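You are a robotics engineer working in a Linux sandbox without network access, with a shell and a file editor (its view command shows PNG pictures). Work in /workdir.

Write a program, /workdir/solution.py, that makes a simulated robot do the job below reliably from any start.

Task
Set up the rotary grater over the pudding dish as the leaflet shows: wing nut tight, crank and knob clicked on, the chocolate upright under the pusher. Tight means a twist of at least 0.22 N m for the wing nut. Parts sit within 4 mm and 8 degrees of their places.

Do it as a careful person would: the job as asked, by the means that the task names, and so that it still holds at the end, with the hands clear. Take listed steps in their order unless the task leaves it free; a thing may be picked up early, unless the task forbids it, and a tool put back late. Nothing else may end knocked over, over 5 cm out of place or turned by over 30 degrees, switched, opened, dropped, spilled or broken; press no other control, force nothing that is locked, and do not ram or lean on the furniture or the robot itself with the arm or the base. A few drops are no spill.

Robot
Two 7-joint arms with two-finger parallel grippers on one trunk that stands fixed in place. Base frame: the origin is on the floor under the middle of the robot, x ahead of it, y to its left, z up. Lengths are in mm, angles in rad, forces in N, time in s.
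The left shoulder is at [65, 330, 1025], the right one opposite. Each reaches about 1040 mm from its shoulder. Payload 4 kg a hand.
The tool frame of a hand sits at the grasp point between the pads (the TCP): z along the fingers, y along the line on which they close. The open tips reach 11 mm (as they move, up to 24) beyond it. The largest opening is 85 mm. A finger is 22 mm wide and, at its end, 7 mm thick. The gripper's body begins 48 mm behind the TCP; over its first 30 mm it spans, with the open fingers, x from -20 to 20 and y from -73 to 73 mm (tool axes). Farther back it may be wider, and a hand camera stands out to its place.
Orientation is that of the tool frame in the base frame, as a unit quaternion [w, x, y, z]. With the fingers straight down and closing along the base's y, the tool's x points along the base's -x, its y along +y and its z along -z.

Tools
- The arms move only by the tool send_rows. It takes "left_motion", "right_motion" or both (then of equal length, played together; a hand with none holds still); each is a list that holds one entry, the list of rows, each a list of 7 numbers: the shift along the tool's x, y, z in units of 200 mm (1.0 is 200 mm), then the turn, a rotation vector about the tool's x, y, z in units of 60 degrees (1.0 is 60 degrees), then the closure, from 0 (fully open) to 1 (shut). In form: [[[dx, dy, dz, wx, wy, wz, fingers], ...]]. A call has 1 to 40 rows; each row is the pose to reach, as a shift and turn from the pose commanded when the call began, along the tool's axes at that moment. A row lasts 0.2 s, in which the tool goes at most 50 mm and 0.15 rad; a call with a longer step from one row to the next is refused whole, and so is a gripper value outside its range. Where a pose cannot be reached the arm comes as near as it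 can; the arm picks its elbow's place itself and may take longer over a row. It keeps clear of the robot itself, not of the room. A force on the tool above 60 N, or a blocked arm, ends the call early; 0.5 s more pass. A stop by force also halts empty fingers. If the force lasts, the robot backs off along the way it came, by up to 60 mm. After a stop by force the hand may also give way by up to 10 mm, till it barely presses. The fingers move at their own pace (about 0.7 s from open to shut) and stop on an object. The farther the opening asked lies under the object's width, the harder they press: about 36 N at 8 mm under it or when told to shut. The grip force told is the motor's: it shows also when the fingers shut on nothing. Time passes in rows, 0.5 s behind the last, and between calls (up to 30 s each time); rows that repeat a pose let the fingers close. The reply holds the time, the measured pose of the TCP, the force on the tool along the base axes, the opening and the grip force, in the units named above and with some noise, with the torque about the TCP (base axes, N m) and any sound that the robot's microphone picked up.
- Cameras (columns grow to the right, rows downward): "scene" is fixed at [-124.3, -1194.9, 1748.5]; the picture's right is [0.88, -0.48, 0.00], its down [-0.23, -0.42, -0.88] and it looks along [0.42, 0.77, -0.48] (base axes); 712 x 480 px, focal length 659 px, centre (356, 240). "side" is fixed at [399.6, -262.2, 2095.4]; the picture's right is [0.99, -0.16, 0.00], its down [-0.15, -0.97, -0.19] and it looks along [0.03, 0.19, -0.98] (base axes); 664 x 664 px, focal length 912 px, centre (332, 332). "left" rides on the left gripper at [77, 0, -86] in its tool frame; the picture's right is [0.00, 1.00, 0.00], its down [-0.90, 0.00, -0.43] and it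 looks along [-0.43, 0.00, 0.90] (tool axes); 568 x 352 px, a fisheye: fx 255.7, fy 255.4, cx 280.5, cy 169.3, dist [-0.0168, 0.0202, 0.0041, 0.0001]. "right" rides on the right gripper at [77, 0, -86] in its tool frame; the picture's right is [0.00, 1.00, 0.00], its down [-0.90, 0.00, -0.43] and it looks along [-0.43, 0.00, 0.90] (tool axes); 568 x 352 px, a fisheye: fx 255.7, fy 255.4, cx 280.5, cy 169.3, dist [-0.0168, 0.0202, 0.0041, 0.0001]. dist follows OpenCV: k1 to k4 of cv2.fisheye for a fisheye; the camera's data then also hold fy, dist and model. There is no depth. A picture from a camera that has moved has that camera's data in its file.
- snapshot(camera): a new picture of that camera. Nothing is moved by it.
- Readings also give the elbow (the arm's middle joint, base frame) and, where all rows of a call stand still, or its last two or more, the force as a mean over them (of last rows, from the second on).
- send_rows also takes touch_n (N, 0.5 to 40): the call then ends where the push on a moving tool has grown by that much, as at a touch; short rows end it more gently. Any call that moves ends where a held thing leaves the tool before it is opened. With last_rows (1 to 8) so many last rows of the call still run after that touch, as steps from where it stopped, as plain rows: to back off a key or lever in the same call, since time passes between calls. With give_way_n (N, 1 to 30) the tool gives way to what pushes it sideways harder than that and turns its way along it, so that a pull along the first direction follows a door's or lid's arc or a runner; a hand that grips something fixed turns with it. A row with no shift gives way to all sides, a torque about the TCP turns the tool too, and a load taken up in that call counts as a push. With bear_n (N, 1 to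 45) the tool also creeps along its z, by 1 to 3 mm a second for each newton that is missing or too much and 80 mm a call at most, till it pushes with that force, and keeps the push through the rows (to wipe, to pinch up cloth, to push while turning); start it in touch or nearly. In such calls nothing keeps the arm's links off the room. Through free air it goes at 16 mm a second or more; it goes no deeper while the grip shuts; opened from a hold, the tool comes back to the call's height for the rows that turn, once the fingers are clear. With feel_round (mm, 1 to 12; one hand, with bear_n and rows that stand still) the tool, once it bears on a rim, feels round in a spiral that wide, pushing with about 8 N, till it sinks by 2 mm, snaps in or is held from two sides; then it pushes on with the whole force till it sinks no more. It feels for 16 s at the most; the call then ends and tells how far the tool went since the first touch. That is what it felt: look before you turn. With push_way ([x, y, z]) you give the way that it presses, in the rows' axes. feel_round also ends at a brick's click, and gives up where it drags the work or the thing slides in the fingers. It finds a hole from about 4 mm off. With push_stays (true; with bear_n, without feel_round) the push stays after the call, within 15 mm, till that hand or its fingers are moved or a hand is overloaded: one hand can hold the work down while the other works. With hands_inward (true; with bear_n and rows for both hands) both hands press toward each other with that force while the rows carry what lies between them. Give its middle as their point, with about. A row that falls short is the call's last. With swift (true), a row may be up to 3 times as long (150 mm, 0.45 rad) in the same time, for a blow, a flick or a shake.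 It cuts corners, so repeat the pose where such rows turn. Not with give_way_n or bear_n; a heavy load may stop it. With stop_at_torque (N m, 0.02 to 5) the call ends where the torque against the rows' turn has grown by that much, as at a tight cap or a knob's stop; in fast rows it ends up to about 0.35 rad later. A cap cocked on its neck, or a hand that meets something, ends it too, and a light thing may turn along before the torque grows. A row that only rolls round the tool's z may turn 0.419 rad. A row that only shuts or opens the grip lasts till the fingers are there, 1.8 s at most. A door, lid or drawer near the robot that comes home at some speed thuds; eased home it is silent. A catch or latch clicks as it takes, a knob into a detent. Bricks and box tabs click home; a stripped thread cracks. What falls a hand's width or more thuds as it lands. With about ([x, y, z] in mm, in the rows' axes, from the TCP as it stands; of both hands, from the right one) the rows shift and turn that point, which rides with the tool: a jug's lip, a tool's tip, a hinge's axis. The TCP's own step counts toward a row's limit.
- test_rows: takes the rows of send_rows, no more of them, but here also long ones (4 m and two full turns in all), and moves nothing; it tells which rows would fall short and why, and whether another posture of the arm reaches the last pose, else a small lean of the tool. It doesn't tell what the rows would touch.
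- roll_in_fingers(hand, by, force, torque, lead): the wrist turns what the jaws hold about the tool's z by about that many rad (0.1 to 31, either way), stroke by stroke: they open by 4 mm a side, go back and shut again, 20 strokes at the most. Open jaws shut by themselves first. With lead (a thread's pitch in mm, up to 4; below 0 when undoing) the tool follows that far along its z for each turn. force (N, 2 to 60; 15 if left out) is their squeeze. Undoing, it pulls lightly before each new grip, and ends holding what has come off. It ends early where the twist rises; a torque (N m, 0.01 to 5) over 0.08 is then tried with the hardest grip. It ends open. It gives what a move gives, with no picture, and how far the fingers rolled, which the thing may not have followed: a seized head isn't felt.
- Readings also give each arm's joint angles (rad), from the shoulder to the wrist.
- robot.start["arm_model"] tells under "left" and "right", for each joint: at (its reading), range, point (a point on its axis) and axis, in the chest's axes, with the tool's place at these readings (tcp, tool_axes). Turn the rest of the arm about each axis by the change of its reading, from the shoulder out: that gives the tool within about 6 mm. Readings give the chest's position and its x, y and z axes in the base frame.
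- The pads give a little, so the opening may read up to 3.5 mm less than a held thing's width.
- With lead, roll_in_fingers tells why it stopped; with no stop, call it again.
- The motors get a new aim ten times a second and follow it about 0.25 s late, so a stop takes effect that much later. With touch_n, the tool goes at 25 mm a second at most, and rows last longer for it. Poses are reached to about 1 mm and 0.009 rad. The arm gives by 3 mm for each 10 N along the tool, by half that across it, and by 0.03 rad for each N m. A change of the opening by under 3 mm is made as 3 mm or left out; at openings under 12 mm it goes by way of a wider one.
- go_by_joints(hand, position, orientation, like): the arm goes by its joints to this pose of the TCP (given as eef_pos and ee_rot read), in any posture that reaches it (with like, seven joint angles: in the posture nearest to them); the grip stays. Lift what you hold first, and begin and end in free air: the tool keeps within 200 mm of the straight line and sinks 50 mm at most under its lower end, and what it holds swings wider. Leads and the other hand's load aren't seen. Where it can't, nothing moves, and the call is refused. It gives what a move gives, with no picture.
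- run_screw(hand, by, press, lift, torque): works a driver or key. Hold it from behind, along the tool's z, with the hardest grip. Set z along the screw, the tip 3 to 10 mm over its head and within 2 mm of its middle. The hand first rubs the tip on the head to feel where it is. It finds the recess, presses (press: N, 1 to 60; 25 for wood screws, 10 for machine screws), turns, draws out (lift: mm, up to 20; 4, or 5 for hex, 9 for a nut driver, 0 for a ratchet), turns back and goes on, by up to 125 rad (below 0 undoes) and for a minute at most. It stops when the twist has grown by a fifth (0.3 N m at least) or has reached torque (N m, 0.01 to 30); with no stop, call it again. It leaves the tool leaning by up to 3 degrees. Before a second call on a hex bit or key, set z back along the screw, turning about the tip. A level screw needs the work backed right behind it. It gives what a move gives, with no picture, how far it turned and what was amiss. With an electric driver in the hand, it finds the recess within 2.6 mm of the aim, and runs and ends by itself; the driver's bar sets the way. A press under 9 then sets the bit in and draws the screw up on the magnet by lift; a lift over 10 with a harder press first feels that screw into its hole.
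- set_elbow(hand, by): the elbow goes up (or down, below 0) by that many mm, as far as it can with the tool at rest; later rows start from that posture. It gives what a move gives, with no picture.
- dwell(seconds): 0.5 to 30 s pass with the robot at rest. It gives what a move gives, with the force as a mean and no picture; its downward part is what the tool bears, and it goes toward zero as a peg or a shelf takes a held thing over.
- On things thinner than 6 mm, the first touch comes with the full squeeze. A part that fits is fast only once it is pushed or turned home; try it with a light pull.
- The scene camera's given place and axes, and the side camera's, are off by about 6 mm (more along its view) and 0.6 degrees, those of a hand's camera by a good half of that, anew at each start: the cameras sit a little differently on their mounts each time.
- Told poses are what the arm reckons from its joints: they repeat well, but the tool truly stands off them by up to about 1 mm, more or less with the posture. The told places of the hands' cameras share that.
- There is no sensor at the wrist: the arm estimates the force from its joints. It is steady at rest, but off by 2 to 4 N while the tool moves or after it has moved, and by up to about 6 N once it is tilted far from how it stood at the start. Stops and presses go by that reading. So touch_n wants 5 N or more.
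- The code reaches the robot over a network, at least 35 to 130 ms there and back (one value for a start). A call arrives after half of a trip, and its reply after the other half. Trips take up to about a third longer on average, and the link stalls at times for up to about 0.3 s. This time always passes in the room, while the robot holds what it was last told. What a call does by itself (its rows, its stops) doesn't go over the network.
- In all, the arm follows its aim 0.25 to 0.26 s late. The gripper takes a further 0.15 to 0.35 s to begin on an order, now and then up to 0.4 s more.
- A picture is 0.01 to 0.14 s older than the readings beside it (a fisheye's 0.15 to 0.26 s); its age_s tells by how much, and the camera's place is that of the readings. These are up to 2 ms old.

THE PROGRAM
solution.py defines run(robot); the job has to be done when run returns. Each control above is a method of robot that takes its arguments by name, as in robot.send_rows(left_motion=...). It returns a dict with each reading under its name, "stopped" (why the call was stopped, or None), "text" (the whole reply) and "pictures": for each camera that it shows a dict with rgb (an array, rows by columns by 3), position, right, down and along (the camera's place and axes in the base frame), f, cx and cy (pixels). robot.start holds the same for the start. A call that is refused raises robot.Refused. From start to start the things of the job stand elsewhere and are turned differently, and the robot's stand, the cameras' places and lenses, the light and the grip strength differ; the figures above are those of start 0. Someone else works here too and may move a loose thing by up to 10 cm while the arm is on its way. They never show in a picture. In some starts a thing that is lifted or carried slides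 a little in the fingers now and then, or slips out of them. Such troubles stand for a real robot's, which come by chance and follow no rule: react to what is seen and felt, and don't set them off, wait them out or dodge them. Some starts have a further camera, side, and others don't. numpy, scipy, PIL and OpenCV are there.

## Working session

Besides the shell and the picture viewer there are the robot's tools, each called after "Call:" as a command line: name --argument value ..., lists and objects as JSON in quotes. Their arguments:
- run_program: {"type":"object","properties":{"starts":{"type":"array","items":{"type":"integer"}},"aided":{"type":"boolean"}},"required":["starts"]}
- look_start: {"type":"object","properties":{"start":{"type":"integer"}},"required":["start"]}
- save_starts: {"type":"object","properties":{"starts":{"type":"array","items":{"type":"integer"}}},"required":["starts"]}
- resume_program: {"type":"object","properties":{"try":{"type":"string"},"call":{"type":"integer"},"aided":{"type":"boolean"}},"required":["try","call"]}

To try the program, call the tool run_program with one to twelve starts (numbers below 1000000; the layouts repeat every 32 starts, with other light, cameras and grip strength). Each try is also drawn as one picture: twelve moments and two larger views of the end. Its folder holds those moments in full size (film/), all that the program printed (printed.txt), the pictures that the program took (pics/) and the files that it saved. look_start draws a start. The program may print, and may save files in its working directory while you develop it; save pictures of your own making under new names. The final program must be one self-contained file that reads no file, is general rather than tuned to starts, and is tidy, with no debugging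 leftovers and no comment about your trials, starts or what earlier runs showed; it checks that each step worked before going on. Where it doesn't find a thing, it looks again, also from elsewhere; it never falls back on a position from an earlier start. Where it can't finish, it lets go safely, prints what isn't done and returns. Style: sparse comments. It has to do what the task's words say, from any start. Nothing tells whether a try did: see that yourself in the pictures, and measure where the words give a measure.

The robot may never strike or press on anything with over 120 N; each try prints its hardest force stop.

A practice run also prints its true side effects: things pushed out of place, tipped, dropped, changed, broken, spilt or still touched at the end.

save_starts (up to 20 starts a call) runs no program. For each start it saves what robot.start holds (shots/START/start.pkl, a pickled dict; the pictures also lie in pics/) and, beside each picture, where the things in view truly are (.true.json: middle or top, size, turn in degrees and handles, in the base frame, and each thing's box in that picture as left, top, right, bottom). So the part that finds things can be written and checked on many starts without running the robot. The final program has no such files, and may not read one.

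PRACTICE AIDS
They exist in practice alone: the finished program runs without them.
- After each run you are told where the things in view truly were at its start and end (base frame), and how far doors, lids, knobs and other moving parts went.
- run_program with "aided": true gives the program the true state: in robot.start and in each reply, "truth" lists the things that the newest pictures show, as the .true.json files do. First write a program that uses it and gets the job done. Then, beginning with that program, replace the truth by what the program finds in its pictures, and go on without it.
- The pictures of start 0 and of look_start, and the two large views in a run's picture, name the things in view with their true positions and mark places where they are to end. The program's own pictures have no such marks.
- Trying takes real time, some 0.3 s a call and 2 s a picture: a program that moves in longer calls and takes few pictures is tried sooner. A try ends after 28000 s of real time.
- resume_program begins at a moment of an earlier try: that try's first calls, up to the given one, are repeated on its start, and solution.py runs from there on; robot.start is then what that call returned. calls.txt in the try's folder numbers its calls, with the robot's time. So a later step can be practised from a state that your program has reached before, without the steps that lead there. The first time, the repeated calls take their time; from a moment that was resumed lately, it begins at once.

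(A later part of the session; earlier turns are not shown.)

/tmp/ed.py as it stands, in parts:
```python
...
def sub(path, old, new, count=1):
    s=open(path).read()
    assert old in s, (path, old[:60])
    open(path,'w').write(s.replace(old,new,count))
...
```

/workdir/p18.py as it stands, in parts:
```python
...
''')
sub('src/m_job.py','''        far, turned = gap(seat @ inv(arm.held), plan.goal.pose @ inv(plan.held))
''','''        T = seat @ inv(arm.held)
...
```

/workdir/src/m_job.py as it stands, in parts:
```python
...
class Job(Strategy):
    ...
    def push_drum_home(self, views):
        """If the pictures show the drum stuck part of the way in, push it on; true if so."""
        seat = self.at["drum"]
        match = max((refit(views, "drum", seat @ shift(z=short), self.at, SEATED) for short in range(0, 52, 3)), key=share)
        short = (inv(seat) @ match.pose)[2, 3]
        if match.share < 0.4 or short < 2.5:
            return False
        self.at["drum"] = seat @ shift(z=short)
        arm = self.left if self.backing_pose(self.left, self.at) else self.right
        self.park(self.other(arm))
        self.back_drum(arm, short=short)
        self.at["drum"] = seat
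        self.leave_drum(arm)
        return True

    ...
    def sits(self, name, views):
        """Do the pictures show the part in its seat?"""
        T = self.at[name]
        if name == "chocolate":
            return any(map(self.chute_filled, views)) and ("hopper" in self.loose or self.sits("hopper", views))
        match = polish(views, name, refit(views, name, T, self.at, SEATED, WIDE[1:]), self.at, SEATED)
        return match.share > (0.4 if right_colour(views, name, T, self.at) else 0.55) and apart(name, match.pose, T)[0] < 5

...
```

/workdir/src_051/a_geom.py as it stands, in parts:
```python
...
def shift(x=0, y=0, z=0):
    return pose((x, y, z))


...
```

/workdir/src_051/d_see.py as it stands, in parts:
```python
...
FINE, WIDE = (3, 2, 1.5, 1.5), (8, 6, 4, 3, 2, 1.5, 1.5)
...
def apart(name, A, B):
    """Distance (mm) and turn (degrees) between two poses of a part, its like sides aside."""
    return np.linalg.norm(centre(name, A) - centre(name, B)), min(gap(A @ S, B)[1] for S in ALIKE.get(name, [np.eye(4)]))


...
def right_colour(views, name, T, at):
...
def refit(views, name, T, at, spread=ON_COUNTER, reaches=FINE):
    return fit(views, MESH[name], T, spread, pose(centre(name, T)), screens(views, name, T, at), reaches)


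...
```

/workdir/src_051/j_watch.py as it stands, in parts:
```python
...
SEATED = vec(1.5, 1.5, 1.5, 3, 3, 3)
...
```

View /workdir/v/o.png

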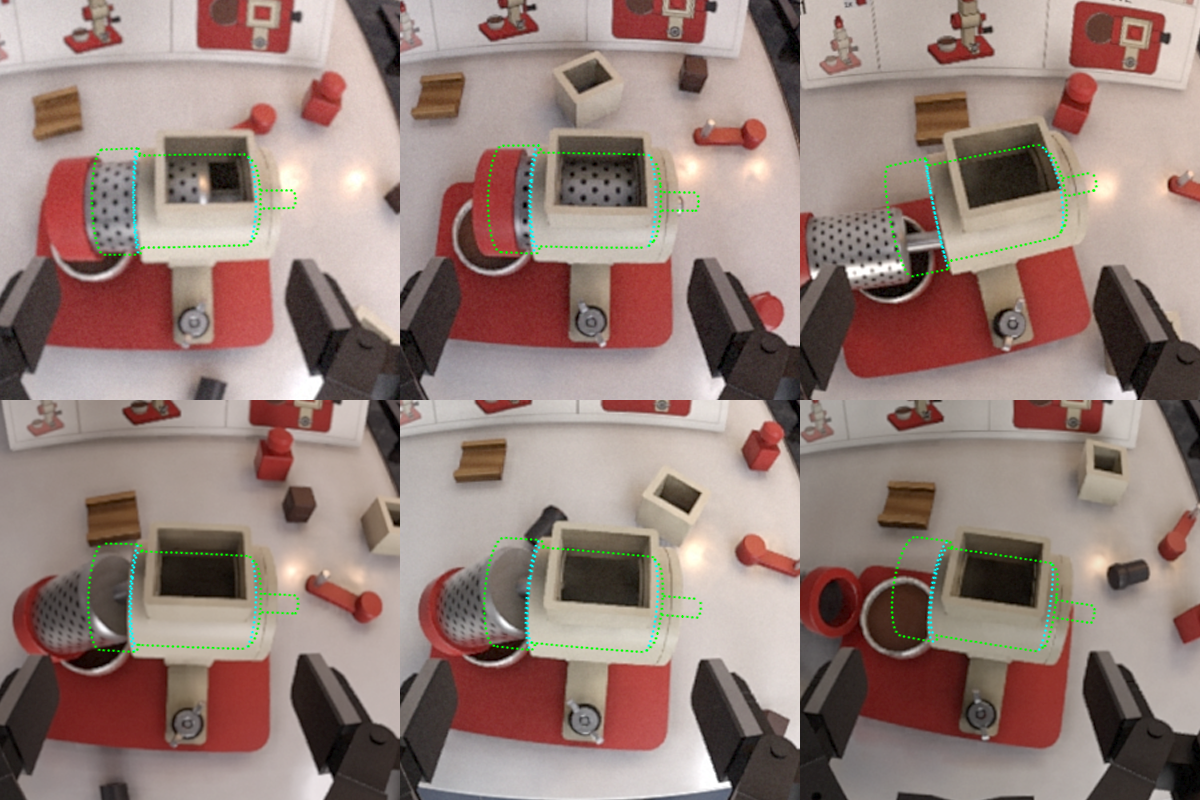

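```bash
cd /workdir && cat > p19.py <<'E'
from ed import sub
sub('src/m_job.py','''match = max((refit(views, "drum", seat @ shift(z=short), self.at, SEATED) for short in range(0, 52, 3)), key=share)''','''match = max((refit(views, "drum", seat @ shift(z=short), self.at, SEATED, WIDE[1:]) for short in range(0, 52, 4)), key=share)''')
sub('src/m_job.py','if match.share < 0.4 or short < 2.5:','if match.share < 0.56 or short < 2.5:')
sub('src/m_job.py','''return match.share > (0.4 if right_colour(views, name, T, self.at) else 0.55) and apart(name, match.pose, T)[0] < 5''','''return match.share > (0.48 if name == "nut" else 0.57) and apart(name, match.pose, T)[0] < 5''')
E
./py p19.py && timeout 500 ./py dry.py 21 31 2>&1 | tail -8; ./mk.sh final; ./py v/unused.py; cp -r src src_055
```

```text
== 21 35s 286 houL | wasL | nutL | tightR40 | disL | druL | craR | knob r c38 w24 lean 22/25 | hopR | choR | pusR []
== 31 35s 301 TURN | **LAY chocolate l c13 w22 lean 0/0 up[0. 0. 1.]** | TURN | houR | wasR | nutR | tightR45 | disL | druL | craR | knoR | hopL | choL | pusL ['near5H@disL']
import numpy
def __add__
146 2497
```

Call:
run_program --starts '[104,105,106,107,108,109,110,111,112,113,114,115]' --aided false

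```text
start 104: the program ran to its end; ended at 986 s after 529 calls; force stops 0; side effects: none; picture: runs/055_start104/film.png
truly, at the start (base frame, mm): grater base middle [554.0, -70.0, 927.0], turned -89.0 degrees; grater housing middle [494.0, 109.0, 965.0], turned 46.0 degrees; thick washer middle [438.0, -141.0, 904.0], turned -169.0 degrees; pudding dish middle [615.0, 146.0, 918.0], turned -146.0 degrees; grater drum middle [695.0, 4.0, 929.0], turned -99.0 degrees; grater hopper middle [693.0, -99.0, 920.0], turned -100.0 degrees; chocolate chunk middle [700.0, -237.0, 915.0], turned -153.0 degrees; grater pusher middle [639.0, -265.0, 928.0], turned 107.0 degrees; wing nut middle [480.0, -197.0, 909.0], turned -76.0 degrees; grater crank middle [564.0, -234.0, 915.0], turned -13.0 degrees; crank knob middle [440.0, -70.0, 912.0], turned 110.0 degrees
truly, at the end (base frame, mm): grater base middle [551.0, -71.0, 927.0], turned -89.0 degrees; grater housing middle [544.0, -103.0, 983.0], turned -89.0 degrees; thick washer middle [509.0, -102.0, 929.0], turned -167.0 degrees; pudding dish middle [565.0, -33.0, 927.0], turned 110.0 degrees; grater drum middle [566.0, -101.0, 1007.0], turned -179.0 degrees; grater hopper middle [567.0, -100.0, 1057.0], turned -89.0 degrees; chocolate chunk middle [568.0, -100.0, 1044.0], turned -174.0 degrees; grater pusher middle [568.0, -100.0, 1087.0], turned 90.0 degrees; wing nut middle [509.0, -102.0, 942.0], turned -149.0 degrees; grater crank middle [567.0, -149.0, 983.0], turned -168.0 degrees; crank knob middle [567.0, -161.0, 956.0], turned -179.0 degrees; fridge door middle [361.0, 531.0, 1262.0], turned to 0.0 degrees (shut 0.0, open 112.0); oven mode dial middle [385.0, -429.0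, 808.0], turned to 0.0 degrees (shut 0.0, open 270.0)
truly, parts that move: oven mode dial turns from 0 (shut) to 270 (open) degrees: 0 at the start, 0 to 0 on the way, 0 at the end; front left knob turns from 0 (shut) to 160 (open) degrees: 0 at the start, 0 to 0 on the way, 0 at the end; top left drawer unit drawer slides from 0 (shut) to 470 (open) mm: 0 at the start, 0 to 0 on the way, 0 at the end; fridge door turns from 0 (shut) to 112 (open) degrees: 0 at the start, 0 to 0 on the way, 0 at the end; second left drawer unit drawer slides from 0 (shut) to 470 (open) mm: 0 at the start, 0 to 0 on the way, 0 at the end; back left knob turns from 0 (shut) to 160 (open) degrees: 0 at the start, 0 to 0 on the way, 0 at the end
the grater is set up

start 105: the program ran to its end; ended at 1168 s after 669 calls; force stops 0; side effects: none; picture: runs/055_start105/film.png
truly, at the start (base frame, mm): grater base middle [520.0, -47.0, 927.0], turned -88.0 degrees; grater housing middle [450.0, 159.0, 965.0], turned -90.0 degrees; thick washer middle [432.0, 75.0, 904.0], turned 27.0 degrees; pudding dish middle [630.0, 164.0, 918.0], turned -178.0 degrees; grater drum middle [645.0, 59.0, 929.0], turned -102.0 degrees; grater hopper middle [409.0, -179.0, 920.0], turned 169.0 degrees; chocolate chunk middle [669.0, -80.0, 915.0], turned -85.0 degrees; grater pusher middle [626.0, -174.0, 928.0], turned 109.0 degrees; wing nut middle [527.0, -244.0, 909.0], turned -107.0 degrees; grater crank middle [597.0, -247.0, 915.0], turned -140.0 degrees; crank knob middle [493.0, -189.0, 918.0], turned -101.0 degrees; drum rest middle [645.0, 62.0, 906.0], turned -93.0 degrees
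truly, at the end (base frame, mm): grater base middle [520.0, -48.0, 927.0], turned -87.0 degrees; grater housing middle [515.0, -81.0, 983.0], turned -87.0 degrees; thick washer middle [478.0, -79.0, 929.0], turned 19.0 degrees; pudding dish middle [534.0, -10.0, 927.0], turned 31.0 degrees; grater drum middle [536.0, -78.0, 1007.0], turned 2.0 degrees; grater hopper middle [537.0, -77.0, 1057.0], turned 93.0 degrees; chocolate chunk middle [538.0, -77.0, 1045.0], turned -88.0 degrees; grater pusher middle [538.0, -78.0, 1088.0], turned 93.0 degrees; wing nut middle [479.0, -80.0, 942.0], turned -150.0 degrees; grater crank middle [538.0, -126.0, 984.0], turned -119.0 degrees; crank knob middle [539.0, -138.0, 956.0], turned -178.0 degrees; fridge door middle [311.0, 531.0, 1262.0], turned to 0.0 degrees (shut 0.0, open 112.0); oven mode dial middle [335.0, -429.0, 808.0], turned to 0.0 degrees (shut 0.0, open 270.0); front left knob middle [443.0, -524.0, 921.0], turned to 0.0 degrees (shut 0.0, open 160.0)
truly, parts that move: oven mode dial turns from 0 (shut) to 270 (open) degrees: 0 at the start, 0 to 0 on the way, 0 at the end; front left knob turns from 0 (shut) to 160 (open) degrees: 0 at the start, 0 to 0 on the way, 0 at the end; top left drawer unit drawer slides from 0 (shut) to 470 (open) mm: 0 at the start, 0 to 0 on the way, 0 at the end; fridge door turns from 0 (shut) to 112 (open) degrees: 0 at the start, 0 to 0 on the way, 0 at the end; second left drawer unit drawer slides from 0 (shut) to 470 (open) mm: 0 at the start, 0 to 0 on the way, 0 at the end; back left knob turns from 0 (shut) to 160 (open) degrees: 0 at the start, 0 to 0 on the way, 0 at the end
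the grater is set up

start 106: the program ran to its end; ended at 1479 s after 730 calls; force stops 0; side effects: none; picture: runs/055_start106/film.png
truly, at the start (base frame, mm): grater base middle [518.0, 18.0, 927.0], turned -90.0 degrees; grater housing middle [478.0, 184.0, 965.0], turned -90.0 degrees; thick washer middle [571.0, 158.0, 904.0], turned -26.0 degrees; pudding dish middle [633.0, 209.0, 918.0], turned -82.0 degrees; grater drum middle [649.0, 61.0, 929.0], turned -112.0 degrees; grater hopper middle [644.0, -68.0, 920.0], turned 88.0 degrees; chocolate chunk middle [395.0, 71.0, 915.0], turned 10.0 degrees; grater pusher middle [556.0, -114.0, 928.0], turned -18.0 degrees; wing nut middle [442.0, -180.0, 909.0], turned 3.0 degrees; grater crank middle [646.0, -187.0, 915.0], turned 116.0 degrees; crank knob middle [381.0, -20.0, 912.0], turned 106.0 degrees; small burner cap middle [569.0, -402.0, 931.0], turned -90.0 degrees; small burner crown middle [569.0, -402.0, 923.0], turned -90.0 degrees; pan support middle [569.0, -402.0, 931.0], turned -90.0 degrees; front left knob middle [443.0, -474.0, 921.0], turned to 0.0 degrees (shut 0.0, open 160.0); oven mode dial middle [335.0, -379.0, 808.0], turned to 0.0 degrees (shut 0.0, open 270.0)
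truly, at the end (base frame, mm): grater base middle [514.0, 9.0, 927.0], turned -91.0 degrees; grater housing middle [508.0, -23.0, 983.0], turned -92.0 degrees; thick washer middle [472.0, -20.0, 929.0], turned -105.0 degrees; pudding dish middle [530.0, 47.0, 927.0], turned 143.0 degrees; grater drum middle [530.0, -22.0, 1007.0], turned 179.0 degrees; grater hopper middle [530.0, -21.0, 1057.0], turned 89.0 degrees; chocolate chunk middle [529.0, -21.0, 1045.0], turned 0.0 degrees; grater pusher middle [531.0, -21.0, 1087.0], turned -91.0 degrees; wing nut middle [472.0, -20.0, 942.0], turned -22.0 degrees; grater crank middle [529.0, -70.0, 984.0], turned -3.0 degrees; crank knob middle [530.0, -82.0, 956.0], turned -2.0 degrees; fridge door middle [311.0, 581.0, 1262.0], turned to 0.0 degrees (shut 0.0, open 112.0); oven mode dial middle [335.0, -379.0, 808.0], turned to 0.0 degrees (shut 0.0, open 270.0); front left knob middle [443.0, -474.0, 921.0], turned to 0.0 degrees (shut 0.0, open 160.0); back left knob middle [443.0, -527.0, 921.0], turned to 0.0 degrees (shut 0.0, open 160.0)
truly, parts that move: front left knob turns from 0 (shut) to 160 (open) degrees: 0 at the start, 0 to 0 on the way, 0 at the end; oven mode dial turns from 0 (shut) to 270 (open) degrees: 0 at the start, 0 to 0 on the way, 0 at the end; back left knob turns from 0 (shut) to 160 (open) degrees: 0 at the start, 0 to 0 on the way, 0 at the end; fridge door turns from 0 (shut) to 112 (open) degrees: 0 at the start, 0 to 0 on the way, 0 at the end; top left drawer unit drawer slides from 0 (shut) to 470 (open) mm: 0 at the start, 0 to 0 on the way, 0 at the end; second left drawer unit drawer slides from 0 (shut) to 470 (open) mm: 0 at the start, 0 to 0 on the way, 0 at the end
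trying again: the crank can't be seen where expected
trying again: the knob has shifted in the fingers
the grater is set up

start 107: the program ran to its end; ended at 1079 s after 561 calls; force stops 1, the hardest at 73 N; side effects: none; picture: runs/055_start107/film.png
truly, at the start (base frame, mm): grater base middle [487.0, 20.0, 927.0], turned -89.0 degrees; grater housing middle [392.0, 191.0, 965.0], turned -164.0 degrees; thick washer middle [674.0, 123.0, 904.0], turned -155.0 degrees; pudding dish middle [662.0, 211.0, 918.0], turned -166.0 degrees; grater drum middle [658.0, 40.0, 929.0], turned -64.0 degrees; grater hopper middle [461.0, -177.0, 920.0], turned -97.0 degrees; chocolate chunk middle [559.0, -149.0, 915.0], turned 116.0 degrees; grater pusher middle [642.0, -129.0, 928.0], turned 104.0 degrees; wing nut middle [406.0, -153.0, 909.0], turned 86.0 degrees; grater crank middle [601.0, -199.0, 915.0], turned -178.0 degrees; crank knob middle [585.0, -73.0, 912.0], turned 90.0 degrees; drum rest middle [656.0, 42.0, 906.0], turned -56.0 degrees; top left drawer unit drawer middle [578.0, 8.0, 780.0], slid to 0.0 (shut 0.0, open 470.0); small burner cap middle [569.0, -402.0, 931.0], turned -90.0 degrees; small burner crown middle [569.0, -402.0, 923.0], turned -90.0 degrees; front left knob middle [443.0, -474.0, 921.0], turned to 0.0 degrees (shut 0.0, open 160.0)
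truly, at the end (base frame, mm): grater base middle [485.0, 20.0, 927.0], turned -90.0 degrees; grater housing middle [480.0, -12.0, 983.0], turned -90.0 degrees; thick washer middle [444.0, -10.0, 929.0], turned 124.0 degrees; pudding dish middle [501.0, 57.0, 927.0], turned 66.0 degrees; grater drum middle [502.0, -10.0, 1007.0], turned 0.0 degrees; grater hopper middle [502.0, -9.0, 1057.0], turned -90.0 degrees; chocolate chunk middle [501.0, -9.0, 1045.0], turned 91.0 degrees; grater pusher middle [500.0, -8.0, 1088.0], turned 90.0 degrees; wing nut middle [443.0, -10.0, 942.0], turned 19.0 degrees; grater crank middle [503.0, -58.0, 984.0], turned -5.0 degrees; crank knob middle [505.0, -70.0, 956.0], turned 2.0 degrees; fridge door middle [311.0, 581.0, 1262.0], turned to 0.0 degrees (shut 0.0, open 112.0); oven mode dial middle [335.0, -379.0, 808.0], turned to 0.0 degrees (shut 0.0, open 270.0); front left knob middle [443.0, -474.0, 921.0], turned to 0.0 degrees (shut 0.0, open 160.0); back left knob middle [443.0, -527.0, 921.0], turned to 0.0 degrees (shut 0.0, open 160.0)
truly, parts that move: top left drawer unit drawer slides from 0 (shut) to 470 (open) mm: 0 at the start, 0 to 0 on the way, 0 at the end; front left knob turns from 0 (shut) to 160 (open) degrees: 0 at the start, 0 to 0 on the way, 0 at the end; oven mode dial turns from 0 (shut) to 270 (open) degrees: 0 at the start, 0 to 0 on the way, 0 at the end; back left knob turns from 0 (shut) to 160 (open) degrees: 0 at the start, 0 to 0 on the way, 0 at the end; fridge door turns from 0 (shut) to 112 (open) degrees: 0 at the start, 0 to 0 on the way, 0 at the end; second left drawer unit drawer slides from 0 (shut) to 470 (open) mm: 0 at the start, 0 to 0 on the way, 0 at the end
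trying again: the wing nut isn't tight yet
trying again: stopped (left hand): the force on the tool passed its limit at 73 N (the readings are from after the stop); the commanded pose is now the measured one
the grater is set up

start 108: the program ran to its end; ended at 1068 s after 567 calls; force stops 0; side effects: none; picture: runs/055_start108/film.png
truly, at the start (base frame, mm): grater base middle [499.0, 118.0, 927.0], turned -90.0 degrees; grater housing middle [425.0, 272.0, 965.0], turned 73.0 degrees; thick washer middle [416.0, 347.0, 904.0], turned 68.0 degrees; pudding dish middle [561.0, 276.0, 918.0], turned -104.0 degrees; grater drum middle [649.0, 206.0, 929.0], turned -94.0 degrees; grater hopper middle [629.0, -60.0, 920.0], turned 123.0 degrees; chocolate chunk middle [641.0, 325.0, 915.0], turned -136.0 degrees; grater pusher middle [670.0, 114.0, 928.0], turned 142.0 degrees; wing nut middle [605.0, 75.0, 909.0], turned 91.0 degrees; grater crank middle [514.0, -75.0, 915.0], turned -66.0 degrees; crank knob middle [406.0, -67.0, 912.0], turned -159.0 degrees; drum rest middle [649.0, 209.0, 906.0], turned -85.0 degrees; small burner cap middle [569.0, -302.0, 931.0], turned -90.0 degrees; small burner crown middle [569.0, -302.0, 923.0], turned -90.0 degrees; pan support middle [569.0, -302.0, 931.0], turned -90.0 degrees; top left drawer unit drawer middle [578.0, 108.0, 780.0], slid to 0.0 (shut 0.0, open 470.0)
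truly, at the end (base frame, mm): grater base middle [499.0, 118.0, 927.0], turned -90.0 degrees; grater housing middle [492.0, 86.0, 983.0], turned -90.0 degrees; thick washer middle [457.0, 87.0, 929.0], turned 0.0 degrees; pudding dish middle [514.0, 156.0, 927.0], turned -179.0 degrees; grater drum middle [514.0, 87.0, 1007.0], turned -180.0 degrees; grater hopper middle [514.0, 88.0, 1057.0], turned 91.0 degrees; chocolate chunk middle [512.0, 88.0, 1045.0], turned -175.0 degrees; grater pusher middle [515.0, 89.0, 1087.0], turned 91.0 degrees; wing nut middle [456.0, 88.0, 942.0], turned 145.0 degrees; grater crank middle [514.0, 40.0, 983.0], turned -15.0 degrees; crank knob middle [514.0, 28.0, 956.0], turned -180.0 degrees; front left knob middle [443.0, -374.0, 921.0], turned to 0.0 degrees (shut 0.0, open 160.0); oven mode dial middle [335.0, -279.0, 808.0], turned to 0.0 degrees (shut 0.0, open 270.0); back left knob middle [443.0, -427.0, 921.0], turned to 0.0 degrees (shut 0.0, open 160.0); fridge door middle [311.0, 681.0, 1262.0], turned to 0.0 degrees (shut 0.0, open 112.0)
truly, parts that move: top left drawer unit drawer slides from 0 (shut) to 470 (open) mm: 0 at the start, 0 to 0 on the way, 0 at the end; front left knob turns from 0 (shut) to 160 (open) degrees: 0 at the start, 0 to 0 on the way, 0 at the end; back left knob turns from 0 (shut) to 160 (open) degrees: 0 at the start, 0 to 0 on the way, 0 at the end; oven mode dial turns from 0 (shut) to 270 (open) degrees: 0 at the start, 0 to 0 on the way, 0 at the end; fridge door turns from 0 (shut) to 112 (open) degrees: 0 at the start, 0 to 0 on the way, 0 at the end; second left drawer unit drawer slides from 0 (shut) to 470 (open) mm: 0 at the start, 0 to 0 on the way, 0 at the end
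the grater is set up

start 109: the program ran to its end; ended at 1097 s after 583 calls; force stops 0; side effects: none; picture: runs/055_start109/film.png
truly, at the start (base frame, mm): grater base middle [499.0, 18.0, 927.0], turned -90.0 degrees; grater housing middle [474.0, 184.0, 965.0], turned -146.0 degrees; thick washer middle [615.0, 1.0, 904.0], turned 94.0 degrees; pudding dish middle [635.0, 208.0, 918.0], turned -90.0 degrees; grater drum middle [612.0, 106.0, 929.0], turned -103.0 degrees; grater hopper middle [558.0, -125.0, 920.0], turned 176.0 degrees; chocolate chunk middle [681.0, 135.0, 915.0], turned 13.0 degrees; grater pusher middle [656.0, -119.0, 928.0], turned 114.0 degrees; wing nut middle [557.0, 223.0, 909.0], turned -97.0 degrees; grater crank middle [464.0, -190.0, 915.0], turned 90.0 degrees; crank knob middle [513.0, -209.0, 912.0], turned 137.0 degrees; small burner cap middle [569.0, -402.0, 931.0], turned -90.0 degrees; small burner crown middle [569.0, -402.0, 923.0], turned -90.0 degrees; pan support middle [569.0, -402.0, 931.0], turned -90.0 degrees; front left knob middle [443.0, -474.0, 921.0], turned to 0.0 degrees (shut 0.0, open 160.0); fridge door middle [311.0, 581.0, 1262.0], turned to 0.0 degrees (shut 0.0, open 112.0)
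truly, at the end (base frame, mm): grater base middle [499.0, 21.0, 927.0], turned -94.0 degrees; grater housing middle [491.0, -11.0, 983.0], turned -94.0 degrees; thick washer middle [455.0, -7.0, 929.0], turned -20.0 degrees; pudding dish middle [518.0, 57.0, 927.0], turned 149.0 degrees; grater drum middle [513.0, -11.0, 1007.0], turned -4.0 degrees; grater hopper middle [513.0, -10.0, 1057.0], turned -95.0 degrees; chocolate chunk middle [515.0, -9.0, 1044.0], turned -5.0 degrees; grater pusher middle [514.0, -10.0, 1087.0], turned 85.0 degrees; wing nut middle [455.0, -6.0, 942.0], turned 144.0 degrees; grater crank middle [509.0, -58.0, 983.0], turned 179.0 degrees; crank knob middle [508.0, -70.0, 956.0], turned 176.0 degrees; fridge door middle [311.0, 581.0, 1262.0], turned to 0.0 degrees (shut 0.0, open 112.0); oven mode dial middle [335.0, -379.0, 808.0], turned to 0.0 degrees (shut 0.0, open 270.0); front left knob middle [443.0, -474.0, 921.0], turned to 0.0 degrees (shut 0.0, open 160.0); back left knob middle [443.0, -527.0, 921.0], turned to 0.0 degrees (shut 0.0, open 160.0)
truly, parts that move: front left knob turns from 0 (shut) to 160 (open) degrees: 0 at the start, 0 to 0 on the way, 0 at the end; fridge door turns from 0 (shut) to 112 (open) degrees: 0 at the start, 0 to 0 on the way, 0 at the end; oven mode dial turns from 0 (shut) to 270 (open) degrees: 0 at the start, 0 to 0 on the way, 0 at the end; back left knob turns from 0 (shut) to 160 (open) degrees: 0 at the start, 0 to 0 on the way, 0 at the end; top left drawer unit drawer slides from 0 (shut) to 470 (open) mm: 0 at the start, 0 to 0 on the way, 0 at the end; second left drawer unit drawer slides from 0 (shut) to 470 (open) mm: 0 at the start, 0 to 0 on the way, 0 at the end
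trying again: the wing nut isn't tight yet
trying again: the chocolate can't be seen where expected
the grater is set up

start 110: the program ran to its end; ended at 1027 s after 558 calls; force stops 0; side effects: none; picture: runs/055_start110/film.png
truly, at the start (base frame, mm): grater base middle [528.0, 22.0, 927.0], turned -90.0 degrees; grater housing middle [518.0, 180.0, 965.0], turned 114.0 degrees; thick washer middle [629.0, -105.0, 904.0], turned 132.0 degrees; pudding dish middle [635.0, 204.0, 918.0], turned -85.0 degrees; grater drum middle [676.0, 92.0, 929.0], turned -107.0 degrees; grater hopper middle [467.0, -145.0, 920.0], turned 152.0 degrees; chocolate chunk middle [692.0, 8.0, 915.0], turned -20.0 degrees; grater pusher middle [693.0, -196.0, 928.0], turned 49.0 degrees; wing nut middle [431.0, -32.0, 909.0], turned -163.0 degrees; grater crank middle [553.0, -144.0, 915.0], turned 52.0 degrees; crank knob middle [627.0, -28.0, 912.0], turned -75.0 degrees; drum rest middle [676.0, 95.0, 906.0], turned -99.0 degrees; top left drawer unit drawer middle [628.0, 8.0, 780.0], slid to 0.0 (shut 0.0, open 470.0); grater leaflet middle [853.0, 20.0, 1033.0], turned -89.0 degrees
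truly, at the end (base frame, mm): grater base middle [527.0, 22.0, 927.0], turned -90.0 degrees; grater housing middle [520.0, -11.0, 983.0], turned -90.0 degrees; thick washer middle [485.0, -8.0, 929.0], turned 12.0 degrees; pudding dish middle [543.0, 59.0, 927.0], turned -177.0 degrees; grater drum middle [542.0, -10.0, 1007.0], turned -75.0 degrees; grater hopper middle [542.0, -9.0, 1057.0], turned 89.0 degrees; chocolate chunk middle [543.0, -11.0, 1045.0], turned -1.0 degrees; grater pusher middle [543.0, -9.0, 1088.0], turned 89.0 degrees; wing nut middle [485.0, -8.0, 942.0], turned 177.0 degrees; grater crank middle [541.0, -57.0, 983.0], turned -158.0 degrees; crank knob middle [541.0, -69.0, 956.0], turned 178.0 degrees; fridge door middle [361.0, 581.0, 1262.0], turned to 0.0 degrees (shut 0.0, open 112.0); oven mode dial middle [385.0, -379.0, 808.0], turned to 0.0 degrees (shut 0.0, open 270.0); front left knob middle [493.0, -474.0, 921.0], turned to 0.0 degrees (shut 0.0, open 160.0)
truly, parts that move: top left drawer unit drawer slides from 0 (shut) to 470 (open) mm: 0 at the start, 0 to 0 on the way, 0 at the end; oven mode dial turns from 0 (shut) to 270 (open) degrees: 0 at the start, 0 to 0 on the way, 0 at the end; front left knob turns from 0 (shut) to 160 (open) degrees: 0 at the start, 0 to 0 on the way, 0 at the end; fridge door turns from 0 (shut) to 112 (open) degrees: 0 at the start, 0 to 0 on the way, 0 at the end; second left drawer unit drawer slides from 0 (shut) to 470 (open) mm: 0 at the start, 0 to 0 on the way, 0 at the end; back left knob turns from 0 (shut) to 160 (open) degrees: 0 at the start, 0 to 0 on the way, 0 at the end
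the grater is set up

start 111: the program ran to its end; ended at 1143 s after 615 calls; force stops 0; side effects: none; picture: runs/055_start111/film.png
truly, at the start (base frame, mm): grater base middle [496.0, 2.0, 927.0], turned -89.0 degrees; grater housing middle [467.0, 194.0, 965.0], turned -25.0 degrees; thick washer middle [370.0, 110.0, 904.0], turned 80.0 degrees; pudding dish middle [667.0, 214.0, 918.0], turned 81.0 degrees; grater drum middle [644.0, 63.0, 929.0], turned -94.0 degrees; grater hopper middle [619.0, -43.0, 920.0], turned -175.0 degrees; chocolate chunk middle [586.0, 123.0, 915.0], turned 94.0 degrees; grater pusher middle [489.0, -189.0, 928.0], turned 168.0 degrees; wing nut middle [634.0, -101.0, 909.0], turned -94.0 degrees; grater crank middle [405.0, -130.0, 915.0], turned -174.0 degrees; crank knob middle [678.0, -168.0, 912.0], turned -19.0 degrees; small burner cap middle [569.0, -402.0, 931.0], turned -90.0 degrees; small burner crown middle [569.0, -402.0, 923.0], turned -90.0 degrees; pan support middle [569.0, -402.0, 931.0], turned -90.0 degrees; front left knob middle [443.0, -474.0, 921.0], turned to 0.0 degrees (shut 0.0, open 160.0); drum rest middle [643.0, 66.0, 906.0], turned -85.0 degrees
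truly, at the end (base frame, mm): grater base middle [494.0, 2.0, 927.0], turned -89.0 degrees; grater housing middle [488.0, -31.0, 983.0], turned -89.0 degrees; thick washer middle [453.0, -29.0, 929.0], turned 33.0 degrees; pudding dish middle [510.0, 39.0, 927.0], turned -149.0 degrees; grater drum middle [510.0, -29.0, 1007.0], turned -89.0 degrees; grater hopper middle [510.0, -27.0, 1057.0], turned -89.0 degrees; chocolate chunk middle [507.0, -25.0, 1045.0], turned 91.0 degrees; grater pusher middle [509.0, -27.0, 1088.0], turned 91.0 degrees; wing nut middle [453.0, -29.0, 942.0], turned 165.0 degrees; grater crank middle [512.0, -76.0, 983.0], turned -14.0 degrees; crank knob middle [513.0, -88.0, 956.0], turned 180.0 degrees; fridge door middle [311.0, 581.0, 1262.0], turned to 0.0 degrees (shut 0.0, open 112.0); oven mode dial middle [335.0, -379.0, 808.0], turned to 0.0 degrees (shut 0.0, open 270.0); front left knob middle [443.0, -474.0, 921.0], turned to 0.0 degrees (shut 0.0, open 160.0); back left knob middle [443.0, -527.0, 921.0], turned to 0.0 degrees (shut 0.0, open 160.0)
truly, parts that move: front left knob turns from 0 (shut) to 160 (open) degrees: 0 at the start, 0 to 0 on the way, 0 at the end; oven mode dial turns from 0 (shut) to 270 (open) degrees: 0 at the start, 0 to 0 on the way, 0 at the end; back left knob turns from 0 (shut) to 160 (open) degrees: 0 at the start, 0 to 0 on the way, 0 at the end; fridge door turns from 0 (shut) to 112 (open) degrees: 0 at the start, 0 to 0 on the way, 0 at the end; top left drawer unit drawer slides from 0 (shut) to 470 (open) mm: 0 at the start, 0 to 0 on the way, 0 at the end; second left drawer unit drawer slides from 0 (shut) to 470 (open) mm: 0 at the start, 0 to 0 on the way, 0 at the end
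trying again: the dish has shifted in the fingers
the grater is set up

start 112: the program ran to its end; ended at 1101 s after 598 calls; force stops 0; side effects: none; picture: runs/055_start112/film.png
truly, at the start (base frame, mm): grater base middle [475.0, 16.0, 927.0], turned -94.0 degrees; grater housing middle [518.0, 191.0, 965.0], turned 33.0 degrees; thick washer middle [436.0, 212.0, 904.0], turned 157.0 degrees; pudding dish middle [650.0, 212.0, 918.0], turned -81.0 degrees; grater drum middle [635.0, 96.0, 929.0], turned -85.0 degrees; grater hopper middle [391.0, -147.0, 920.0], turned -94.0 degrees; chocolate chunk middle [620.0, -7.0, 915.0], turned -128.0 degrees; grater pusher middle [585.0, -185.0, 928.0], turned -116.0 degrees; wing nut middle [451.0, -223.0, 909.0], turned -171.0 degrees; grater crank middle [649.0, -72.0, 915.0], turned 158.0 degrees; crank knob middle [526.0, -123.0, 912.0], turned 153.0 degrees; small burner cap middle [569.0, -402.0, 931.0], turned -90.0 degrees; small burner crown middle [569.0, -402.0, 923.0], turned -90.0 degrees; pan support middle [569.0, -402.0, 931.0], turned -90.0 degrees; front left knob middle [443.0, -474.0, 921.0], turned to 0.0 degrees (shut 0.0, open 160.0); oven mode dial middle [335.0, -379.0, 808.0], turned to 0.0 degrees (shut 0.0, open 270.0)
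truly, at the end (base frame, mm): grater base middle [475.0, 18.0, 927.0], turned -94.0 degrees; grater housing middle [467.0, -14.0, 983.0], turned -94.0 degrees; thick washer middle [432.0, -9.0, 929.0], turned 116.0 degrees; pudding dish middle [493.0, 54.0, 927.0], turned 142.0 degrees; grater drum middle [489.0, -14.0, 1007.0], turned 177.0 degrees; grater hopper middle [490.0, -12.0, 1057.0], turned -94.0 degrees; chocolate chunk middle [491.0, -12.0, 1044.0], turned -96.0 degrees; grater pusher middle [491.0, -11.0, 1087.0], turned -94.0 degrees; wing nut middle [432.0, -9.0, 942.0], turned -169.0 degrees; grater crank middle [487.0, -61.0, 984.0], turned -11.0 degrees; crank knob middle [486.0, -73.0, 956.0], turned 174.0 degrees; fridge door middle [311.0, 581.0, 1262.0], turned to 0.0 degrees (shut 0.0, open 112.0); oven mode dial middle [335.0, -379.0, 808.0], turned to 0.0 degrees (shut 0.0, open 270.0); front left knob middle [443.0, -474.0, 921.0], turned to 0.0 degrees (shut 0.0, open 160.0); back left knob middle [443.0, -527.0, 921.0], turned to 0.0 degrees (shut 0.0, open 160.0)
truly, parts that move: front left knob turns from 0 (shut) to 160 (open) degrees: 0 at the start, 0 to 0 on the way, 0 at the end; oven mode dial turns from 0 (shut) to 270 (open) degrees: 0 at the start, 0 to 0 on the way, 0 at the end; back left knob turns from 0 (shut) to 160 (open) degrees: 0 at the start, 0 to 0 on the way, 0 at the end; fridge door turns from 0 (shut) to 112 (open) degrees: 0 at the start, 0 to 0 on the way, 0 at the end; top left drawer unit drawer slides from 0 (shut) to 470 (open) mm: 0 at the start, 0 to 0 on the way, 0 at the end; second left drawer unit drawer slides from 0 (shut) to 470 (open) mm: 0 at the start, 0 to 0 on the way, 0 at the end
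trying again: the wing nut isn't tight yet
the grater is set up

start 113: the program ran to its end; ended at 1161 s after 604 calls; force stops 0; side effects: none; picture: runs/055_start113/film.png
truly, at the start (base frame, mm): grater base middle [504.0, 15.0, 927.0], turned -88.0 degrees; grater housing middle [420.0, 185.0, 965.0], turned -18.0 degrees; thick washer middle [402.0, 21.0, 904.0], turned -25.0 degrees; pudding dish middle [570.0, 192.0, 918.0], turned 66.0 degrees; grater drum middle [660.0, 52.0, 929.0], turned -102.0 degrees; grater hopper middle [391.0, -155.0, 920.0], turned -101.0 degrees; chocolate chunk middle [376.0, -69.0, 915.0], turned 14.0 degrees; grater pusher middle [527.0, -155.0, 928.0], turned -28.0 degrees; wing nut middle [614.0, -199.0, 909.0], turned -1.0 degrees; grater crank middle [628.0, -110.0, 915.0], turned 23.0 degrees; crank knob middle [469.0, -169.0, 912.0], turned 160.0 degrees; drum rest middle [661.0, 55.0, 906.0], turned -93.0 degrees; small burner cap middle [569.0, -402.0, 931.0], turned -90.0 degrees; front left knob middle [443.0, -474.0, 921.0], turned to 0.0 degrees (shut 0.0, open 160.0); small burner crown middle [569.0, -402.0, 923.0], turned -90.0 degrees; pan support middle [569.0, -402.0, 931.0], turned -90.0 degrees
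truly, at the end (base frame, mm): grater base middle [502.0, 14.0, 927.0], turned -89.0 degrees; grater housing middle [496.0, -18.0, 983.0], turned -89.0 degrees; thick washer middle [460.0, -16.0, 929.0], turned -35.0 degrees; pudding dish middle [517.0, 53.0, 927.0], turned -48.0 degrees; grater drum middle [518.0, -16.0, 1007.0], turned -179.0 degrees; grater hopper middle [519.0, -15.0, 1057.0], turned -89.0 degrees; chocolate chunk middle [519.0, -14.0, 1045.0], turned 4.0 degrees; grater pusher middle [521.0, -15.0, 1087.0], turned -89.0 degrees; wing nut middle [461.0, -16.0, 942.0], turned 32.0 degrees; grater crank middle [519.0, -63.0, 984.0], turned -18.0 degrees; crank knob middle [519.0, -76.0, 956.0], turned 1.0 degrees; fridge door middle [311.0, 581.0, 1262.0], turned to 0.0 degrees (shut 0.0, open 112.0); oven mode dial middle [335.0, -379.0, 808.0], turned to 0.0 degrees (shut 0.0, open 270.0); front left knob middle [443.0, -474.0, 921.0], turned to 0.0 degrees (shut 0.0, open 160.0); back left knob middle [443.0, -527.0, 921.0], turned to 0.0 degrees (shut 0.0, open 160.0)
truly, parts that move: front left knob turns from 0 (shut) to 160 (open) degrees: 0 at the start, 0 to 0 on the way, 0 at the end; oven mode dial turns from 0 (shut) to 270 (open) degrees: 0 at the start, 0 to 0 on the way, 0 at the end; back left knob turns from 0 (shut) to 160 (open) degrees: 0 at the start, 0 to 0 on the way, 0 at the end; top left drawer unit drawer slides from 0 (shut) to 470 (open) mm: 0 at the start, 0 to 0 on the way, 0 at the end; fridge door turns from 0 (shut) to 112 (open) degrees: 0 at the start, 0 to 0 on the way, 0 at the end; second left drawer unit drawer slides from 0 (shut) to 470 (open) mm: 0 at the start, 0 to 0 on the way, 0 at the end
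trying again: the knob has slipped out of the fingers
the grater is set up

start 114: the program ran to its end; ended at 1189 s after 626 calls; force stops 0; side effects: none; picture: runs/055_start114/film.png
truly, at the start (base frame, mm): grater base middle [599.0, -82.0, 927.0], turned -90.0 degrees; grater housing middle [548.0, 92.0, 965.0], turned -133.0 degrees; thick washer middle [723.0, -146.0, 904.0], turned -3.0 degrees; pudding dish middle [768.0, 111.0, 918.0], turned 82.0 degrees; grater drum middle [670.0, 77.0, 929.0], turned -96.0 degrees; grater hopper middle [732.0, -301.0, 920.0], turned 74.0 degrees; chocolate chunk middle [784.0, -232.0, 915.0], turned 59.0 degrees; grater pusher middle [488.0, -278.0, 928.0], turned -106.0 degrees; wing nut middle [585.0, -218.0, 909.0], turned 154.0 degrees; grater crank middle [658.0, -290.0, 915.0], turned 64.0 degrees; crank knob middle [637.0, -225.0, 912.0], turned 176.0 degrees; drum rest middle [670.0, 80.0, 906.0], turned -88.0 degrees; oven mode dial middle [435.0, -479.0, 808.0], turned to 0.0 degrees (shut 0.0, open 270.0); front left knob middle [543.0, -574.0, 921.0], turned to 0.0 degrees (shut 0.0, open 160.0); fridge door middle [411.0, 481.0, 1262.0], turned to 0.0 degrees (shut 0.0, open 112.0); small burner cap middle [669.0, -502.0, 931.0], turned -90.0 degrees
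truly, at the end (base frame, mm): grater base middle [595.0, -83.0, 927.0], turned -91.0 degrees; grater housing middle [588.0, -115.0, 983.0], turned -91.0 degrees; thick washer middle [552.0, -112.0, 929.0], turned -82.0 degrees; pudding dish middle [610.0, -46.0, 927.0], turned -27.0 degrees; grater drum middle [610.0, -114.0, 1007.0], turned -10.0 degrees; grater hopper middle [610.0, -112.0, 1057.0], turned 89.0 degrees; chocolate chunk middle [608.0, -112.0, 1045.0], turned 89.0 degrees; grater pusher middle [608.0, -112.0, 1088.0], turned -91.0 degrees; wing nut middle [552.0, -112.0, 942.0], turned 21.0 degrees; grater crank middle [610.0, -161.0, 983.0], turned -49.0 degrees; crank knob middle [610.0, -173.0, 956.0], turned 179.0 degrees; fridge door middle [411.0, 481.0, 1262.0], turned to 0.0 degrees (shut 0.0, open 112.0)
truly, parts that move: oven mode dial turns from 0 (shut) to 270 (open) degrees: 0 at the start, 0 to 0 on the way, 0 at the end; front left knob turns from 0 (shut) to 160 (open) degrees: 0 at the start, 0 to 0 on the way, 0 at the end; fridge door turns from 0 (shut) to 112 (open) degrees: 0 at the start, 0 to 0 on the way, 0 at the end; top left drawer unit drawer slides from 0 (shut) to 470 (open) mm: 0 at the start, 0 to 0 on the way, 0 at the end; second left drawer unit drawer slides from 0 (shut) to 470 (open) mm: 0 at the start, 0 to 0 on the way, 0 at the end
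trying again: the chocolate can't be seen where expected
the grater is set up

start 115: the program ran to its end; ended at 1199 s after 610 calls; force stops 0; side effects: none; picture: runs/055_start115/film.png
truly, at the start (base frame, mm): grater base middle [499.0, 18.0, 927.0], turned -90.0 degrees; grater housing middle [483.0, 188.0, 965.0], turned -35.0 degrees; thick washer middle [407.0, -100.0, 904.0], turned 173.0 degrees; pudding dish middle [598.0, 210.0, 918.0], turned -93.0 degrees; grater drum middle [640.0, 107.0, 929.0], turned -100.0 degrees; grater hopper middle [653.0, -66.0, 920.0], turned -56.0 degrees; chocolate chunk middle [616.0, 25.0, 915.0], turned -49.0 degrees; grater pusher middle [650.0, -185.0, 928.0], turned -167.0 degrees; wing nut middle [385.0, 75.0, 909.0], turned 65.0 degrees; grater crank middle [520.0, -162.0, 915.0], turned 56.0 degrees; crank knob middle [454.0, -127.0, 912.0], turned -73.0 degrees; drum rest middle [640.0, 110.0, 906.0], turned -91.0 degrees; top left drawer unit drawer middle [578.0, 8.0, 780.0], slid to 0.0 (shut 0.0, open 470.0); small burner cap middle [569.0, -402.0, 931.0], turned -90.0 degrees; front left knob middle [443.0, -474.0, 921.0], turned to 0.0 degrees (shut 0.0, open 160.0); small burner crown middle [569.0, -402.0, 923.0], turned -90.0 degrees
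truly, at the end (base frame, mm): grater base middle [497.0, 17.0, 927.0], turned -90.0 degrees; grater housing middle [490.0, -16.0, 983.0], turned -90.0 degrees; thick washer middle [455.0, -14.0, 929.0], turned 118.0 degrees; pudding dish middle [512.0, 54.0, 927.0], turned 109.0 degrees; grater drum middle [512.0, -14.0, 1007.0], turned -1.0 degrees; grater hopper middle [512.0, -13.0, 1057.0], turned -91.0 degrees; chocolate chunk middle [510.0, -14.0, 1044.0], turned -90.0 degrees; grater pusher middle [510.0, -13.0, 1088.0], turned -91.0 degrees; wing nut middle [455.0, -13.0, 942.0], turned -9.0 degrees; grater crank middle [513.0, -62.0, 984.0], turned -4.0 degrees; crank knob middle [514.0, -74.0, 956.0], turned 1.0 degrees; fridge door middle [311.0, 581.0, 1262.0], turned to 0.0 degrees (shut 0.0, open 112.0); oven mode dial middle [335.0, -379.0, 808.0], turned to 0.0 degrees (shut 0.0, open 270.0); front left knob middle [443.0, -474.0, 921.0], turned to 0.0 degrees (shut 0.0, open 160.0); back left knob middle [443.0, -527.0, 921.0], turned to 0.0 degrees (shut 0.0, open 160.0)
truly, parts that move: top left drawer unit drawer slides from 0 (shut) to 470 (open) mm: 0 at the start, 0 to 0 on the way, 0 at the end; front left knob turns from 0 (shut) to 160 (open) degrees: 0 at the start, 0 to 0 on the way, 0 at the end; oven mode dial turns from 0 (shut) to 270 (open) degrees: 0 at the start, 0 to 0 on the way, 0 at the end; back left knob turns from 0 (shut) to 160 (open) degrees: 0 at the start, 0 to 0 on the way, 0 at the end; fridge door turns from 0 (shut) to 112 (open) degrees: 0 at the start, 0 to 0 on the way, 0 at the end; second left drawer unit drawer slides from 0 (shut) to 470 (open) mm: 0 at the start, 0 to 0 on the way, 0 at the end
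trying again: the wing nut isn't tight yet
trying again: the hopper can't be seen where expected
the grater is set up
```

```bash
cd /workdir; cp solution.py final_055.py; grep -n -i "limit\|force" runs/055_start107/calls.txt | head; wc runs/055_start107/calls.txt; sed -n 1,3p runs/055_start107/calls.txt | cut -c1-300; cat runs/055_start107/printed.txt; ls runs/055_start107 runs/055_start107/film
```

```text
  558  2232 12419 runs/055_start107/calls.txt
1 4.3 s go_by_joints
2 5.5 s send_rows
3 7.8 s go_by_joints
trying again: the wing nut isn't tight yet
trying again: stopped (left hand): the force on the tool passed its limit at 73 N (the readings are from after the stop); the commanded pose is now the measured one
the grater is set up
runs/055_start107:
calls.txt
film
film.png
pics
printed.txt
solution.py

runs/055_start107/film:
00_0s.png
01_37s.png
02_81s.png
03_143s.png
04_201s.png
05_280s.png
06_350s.png
07_481s.png
08_660s.png
09_818s.png
10_959s.png
11_1079s.png
```

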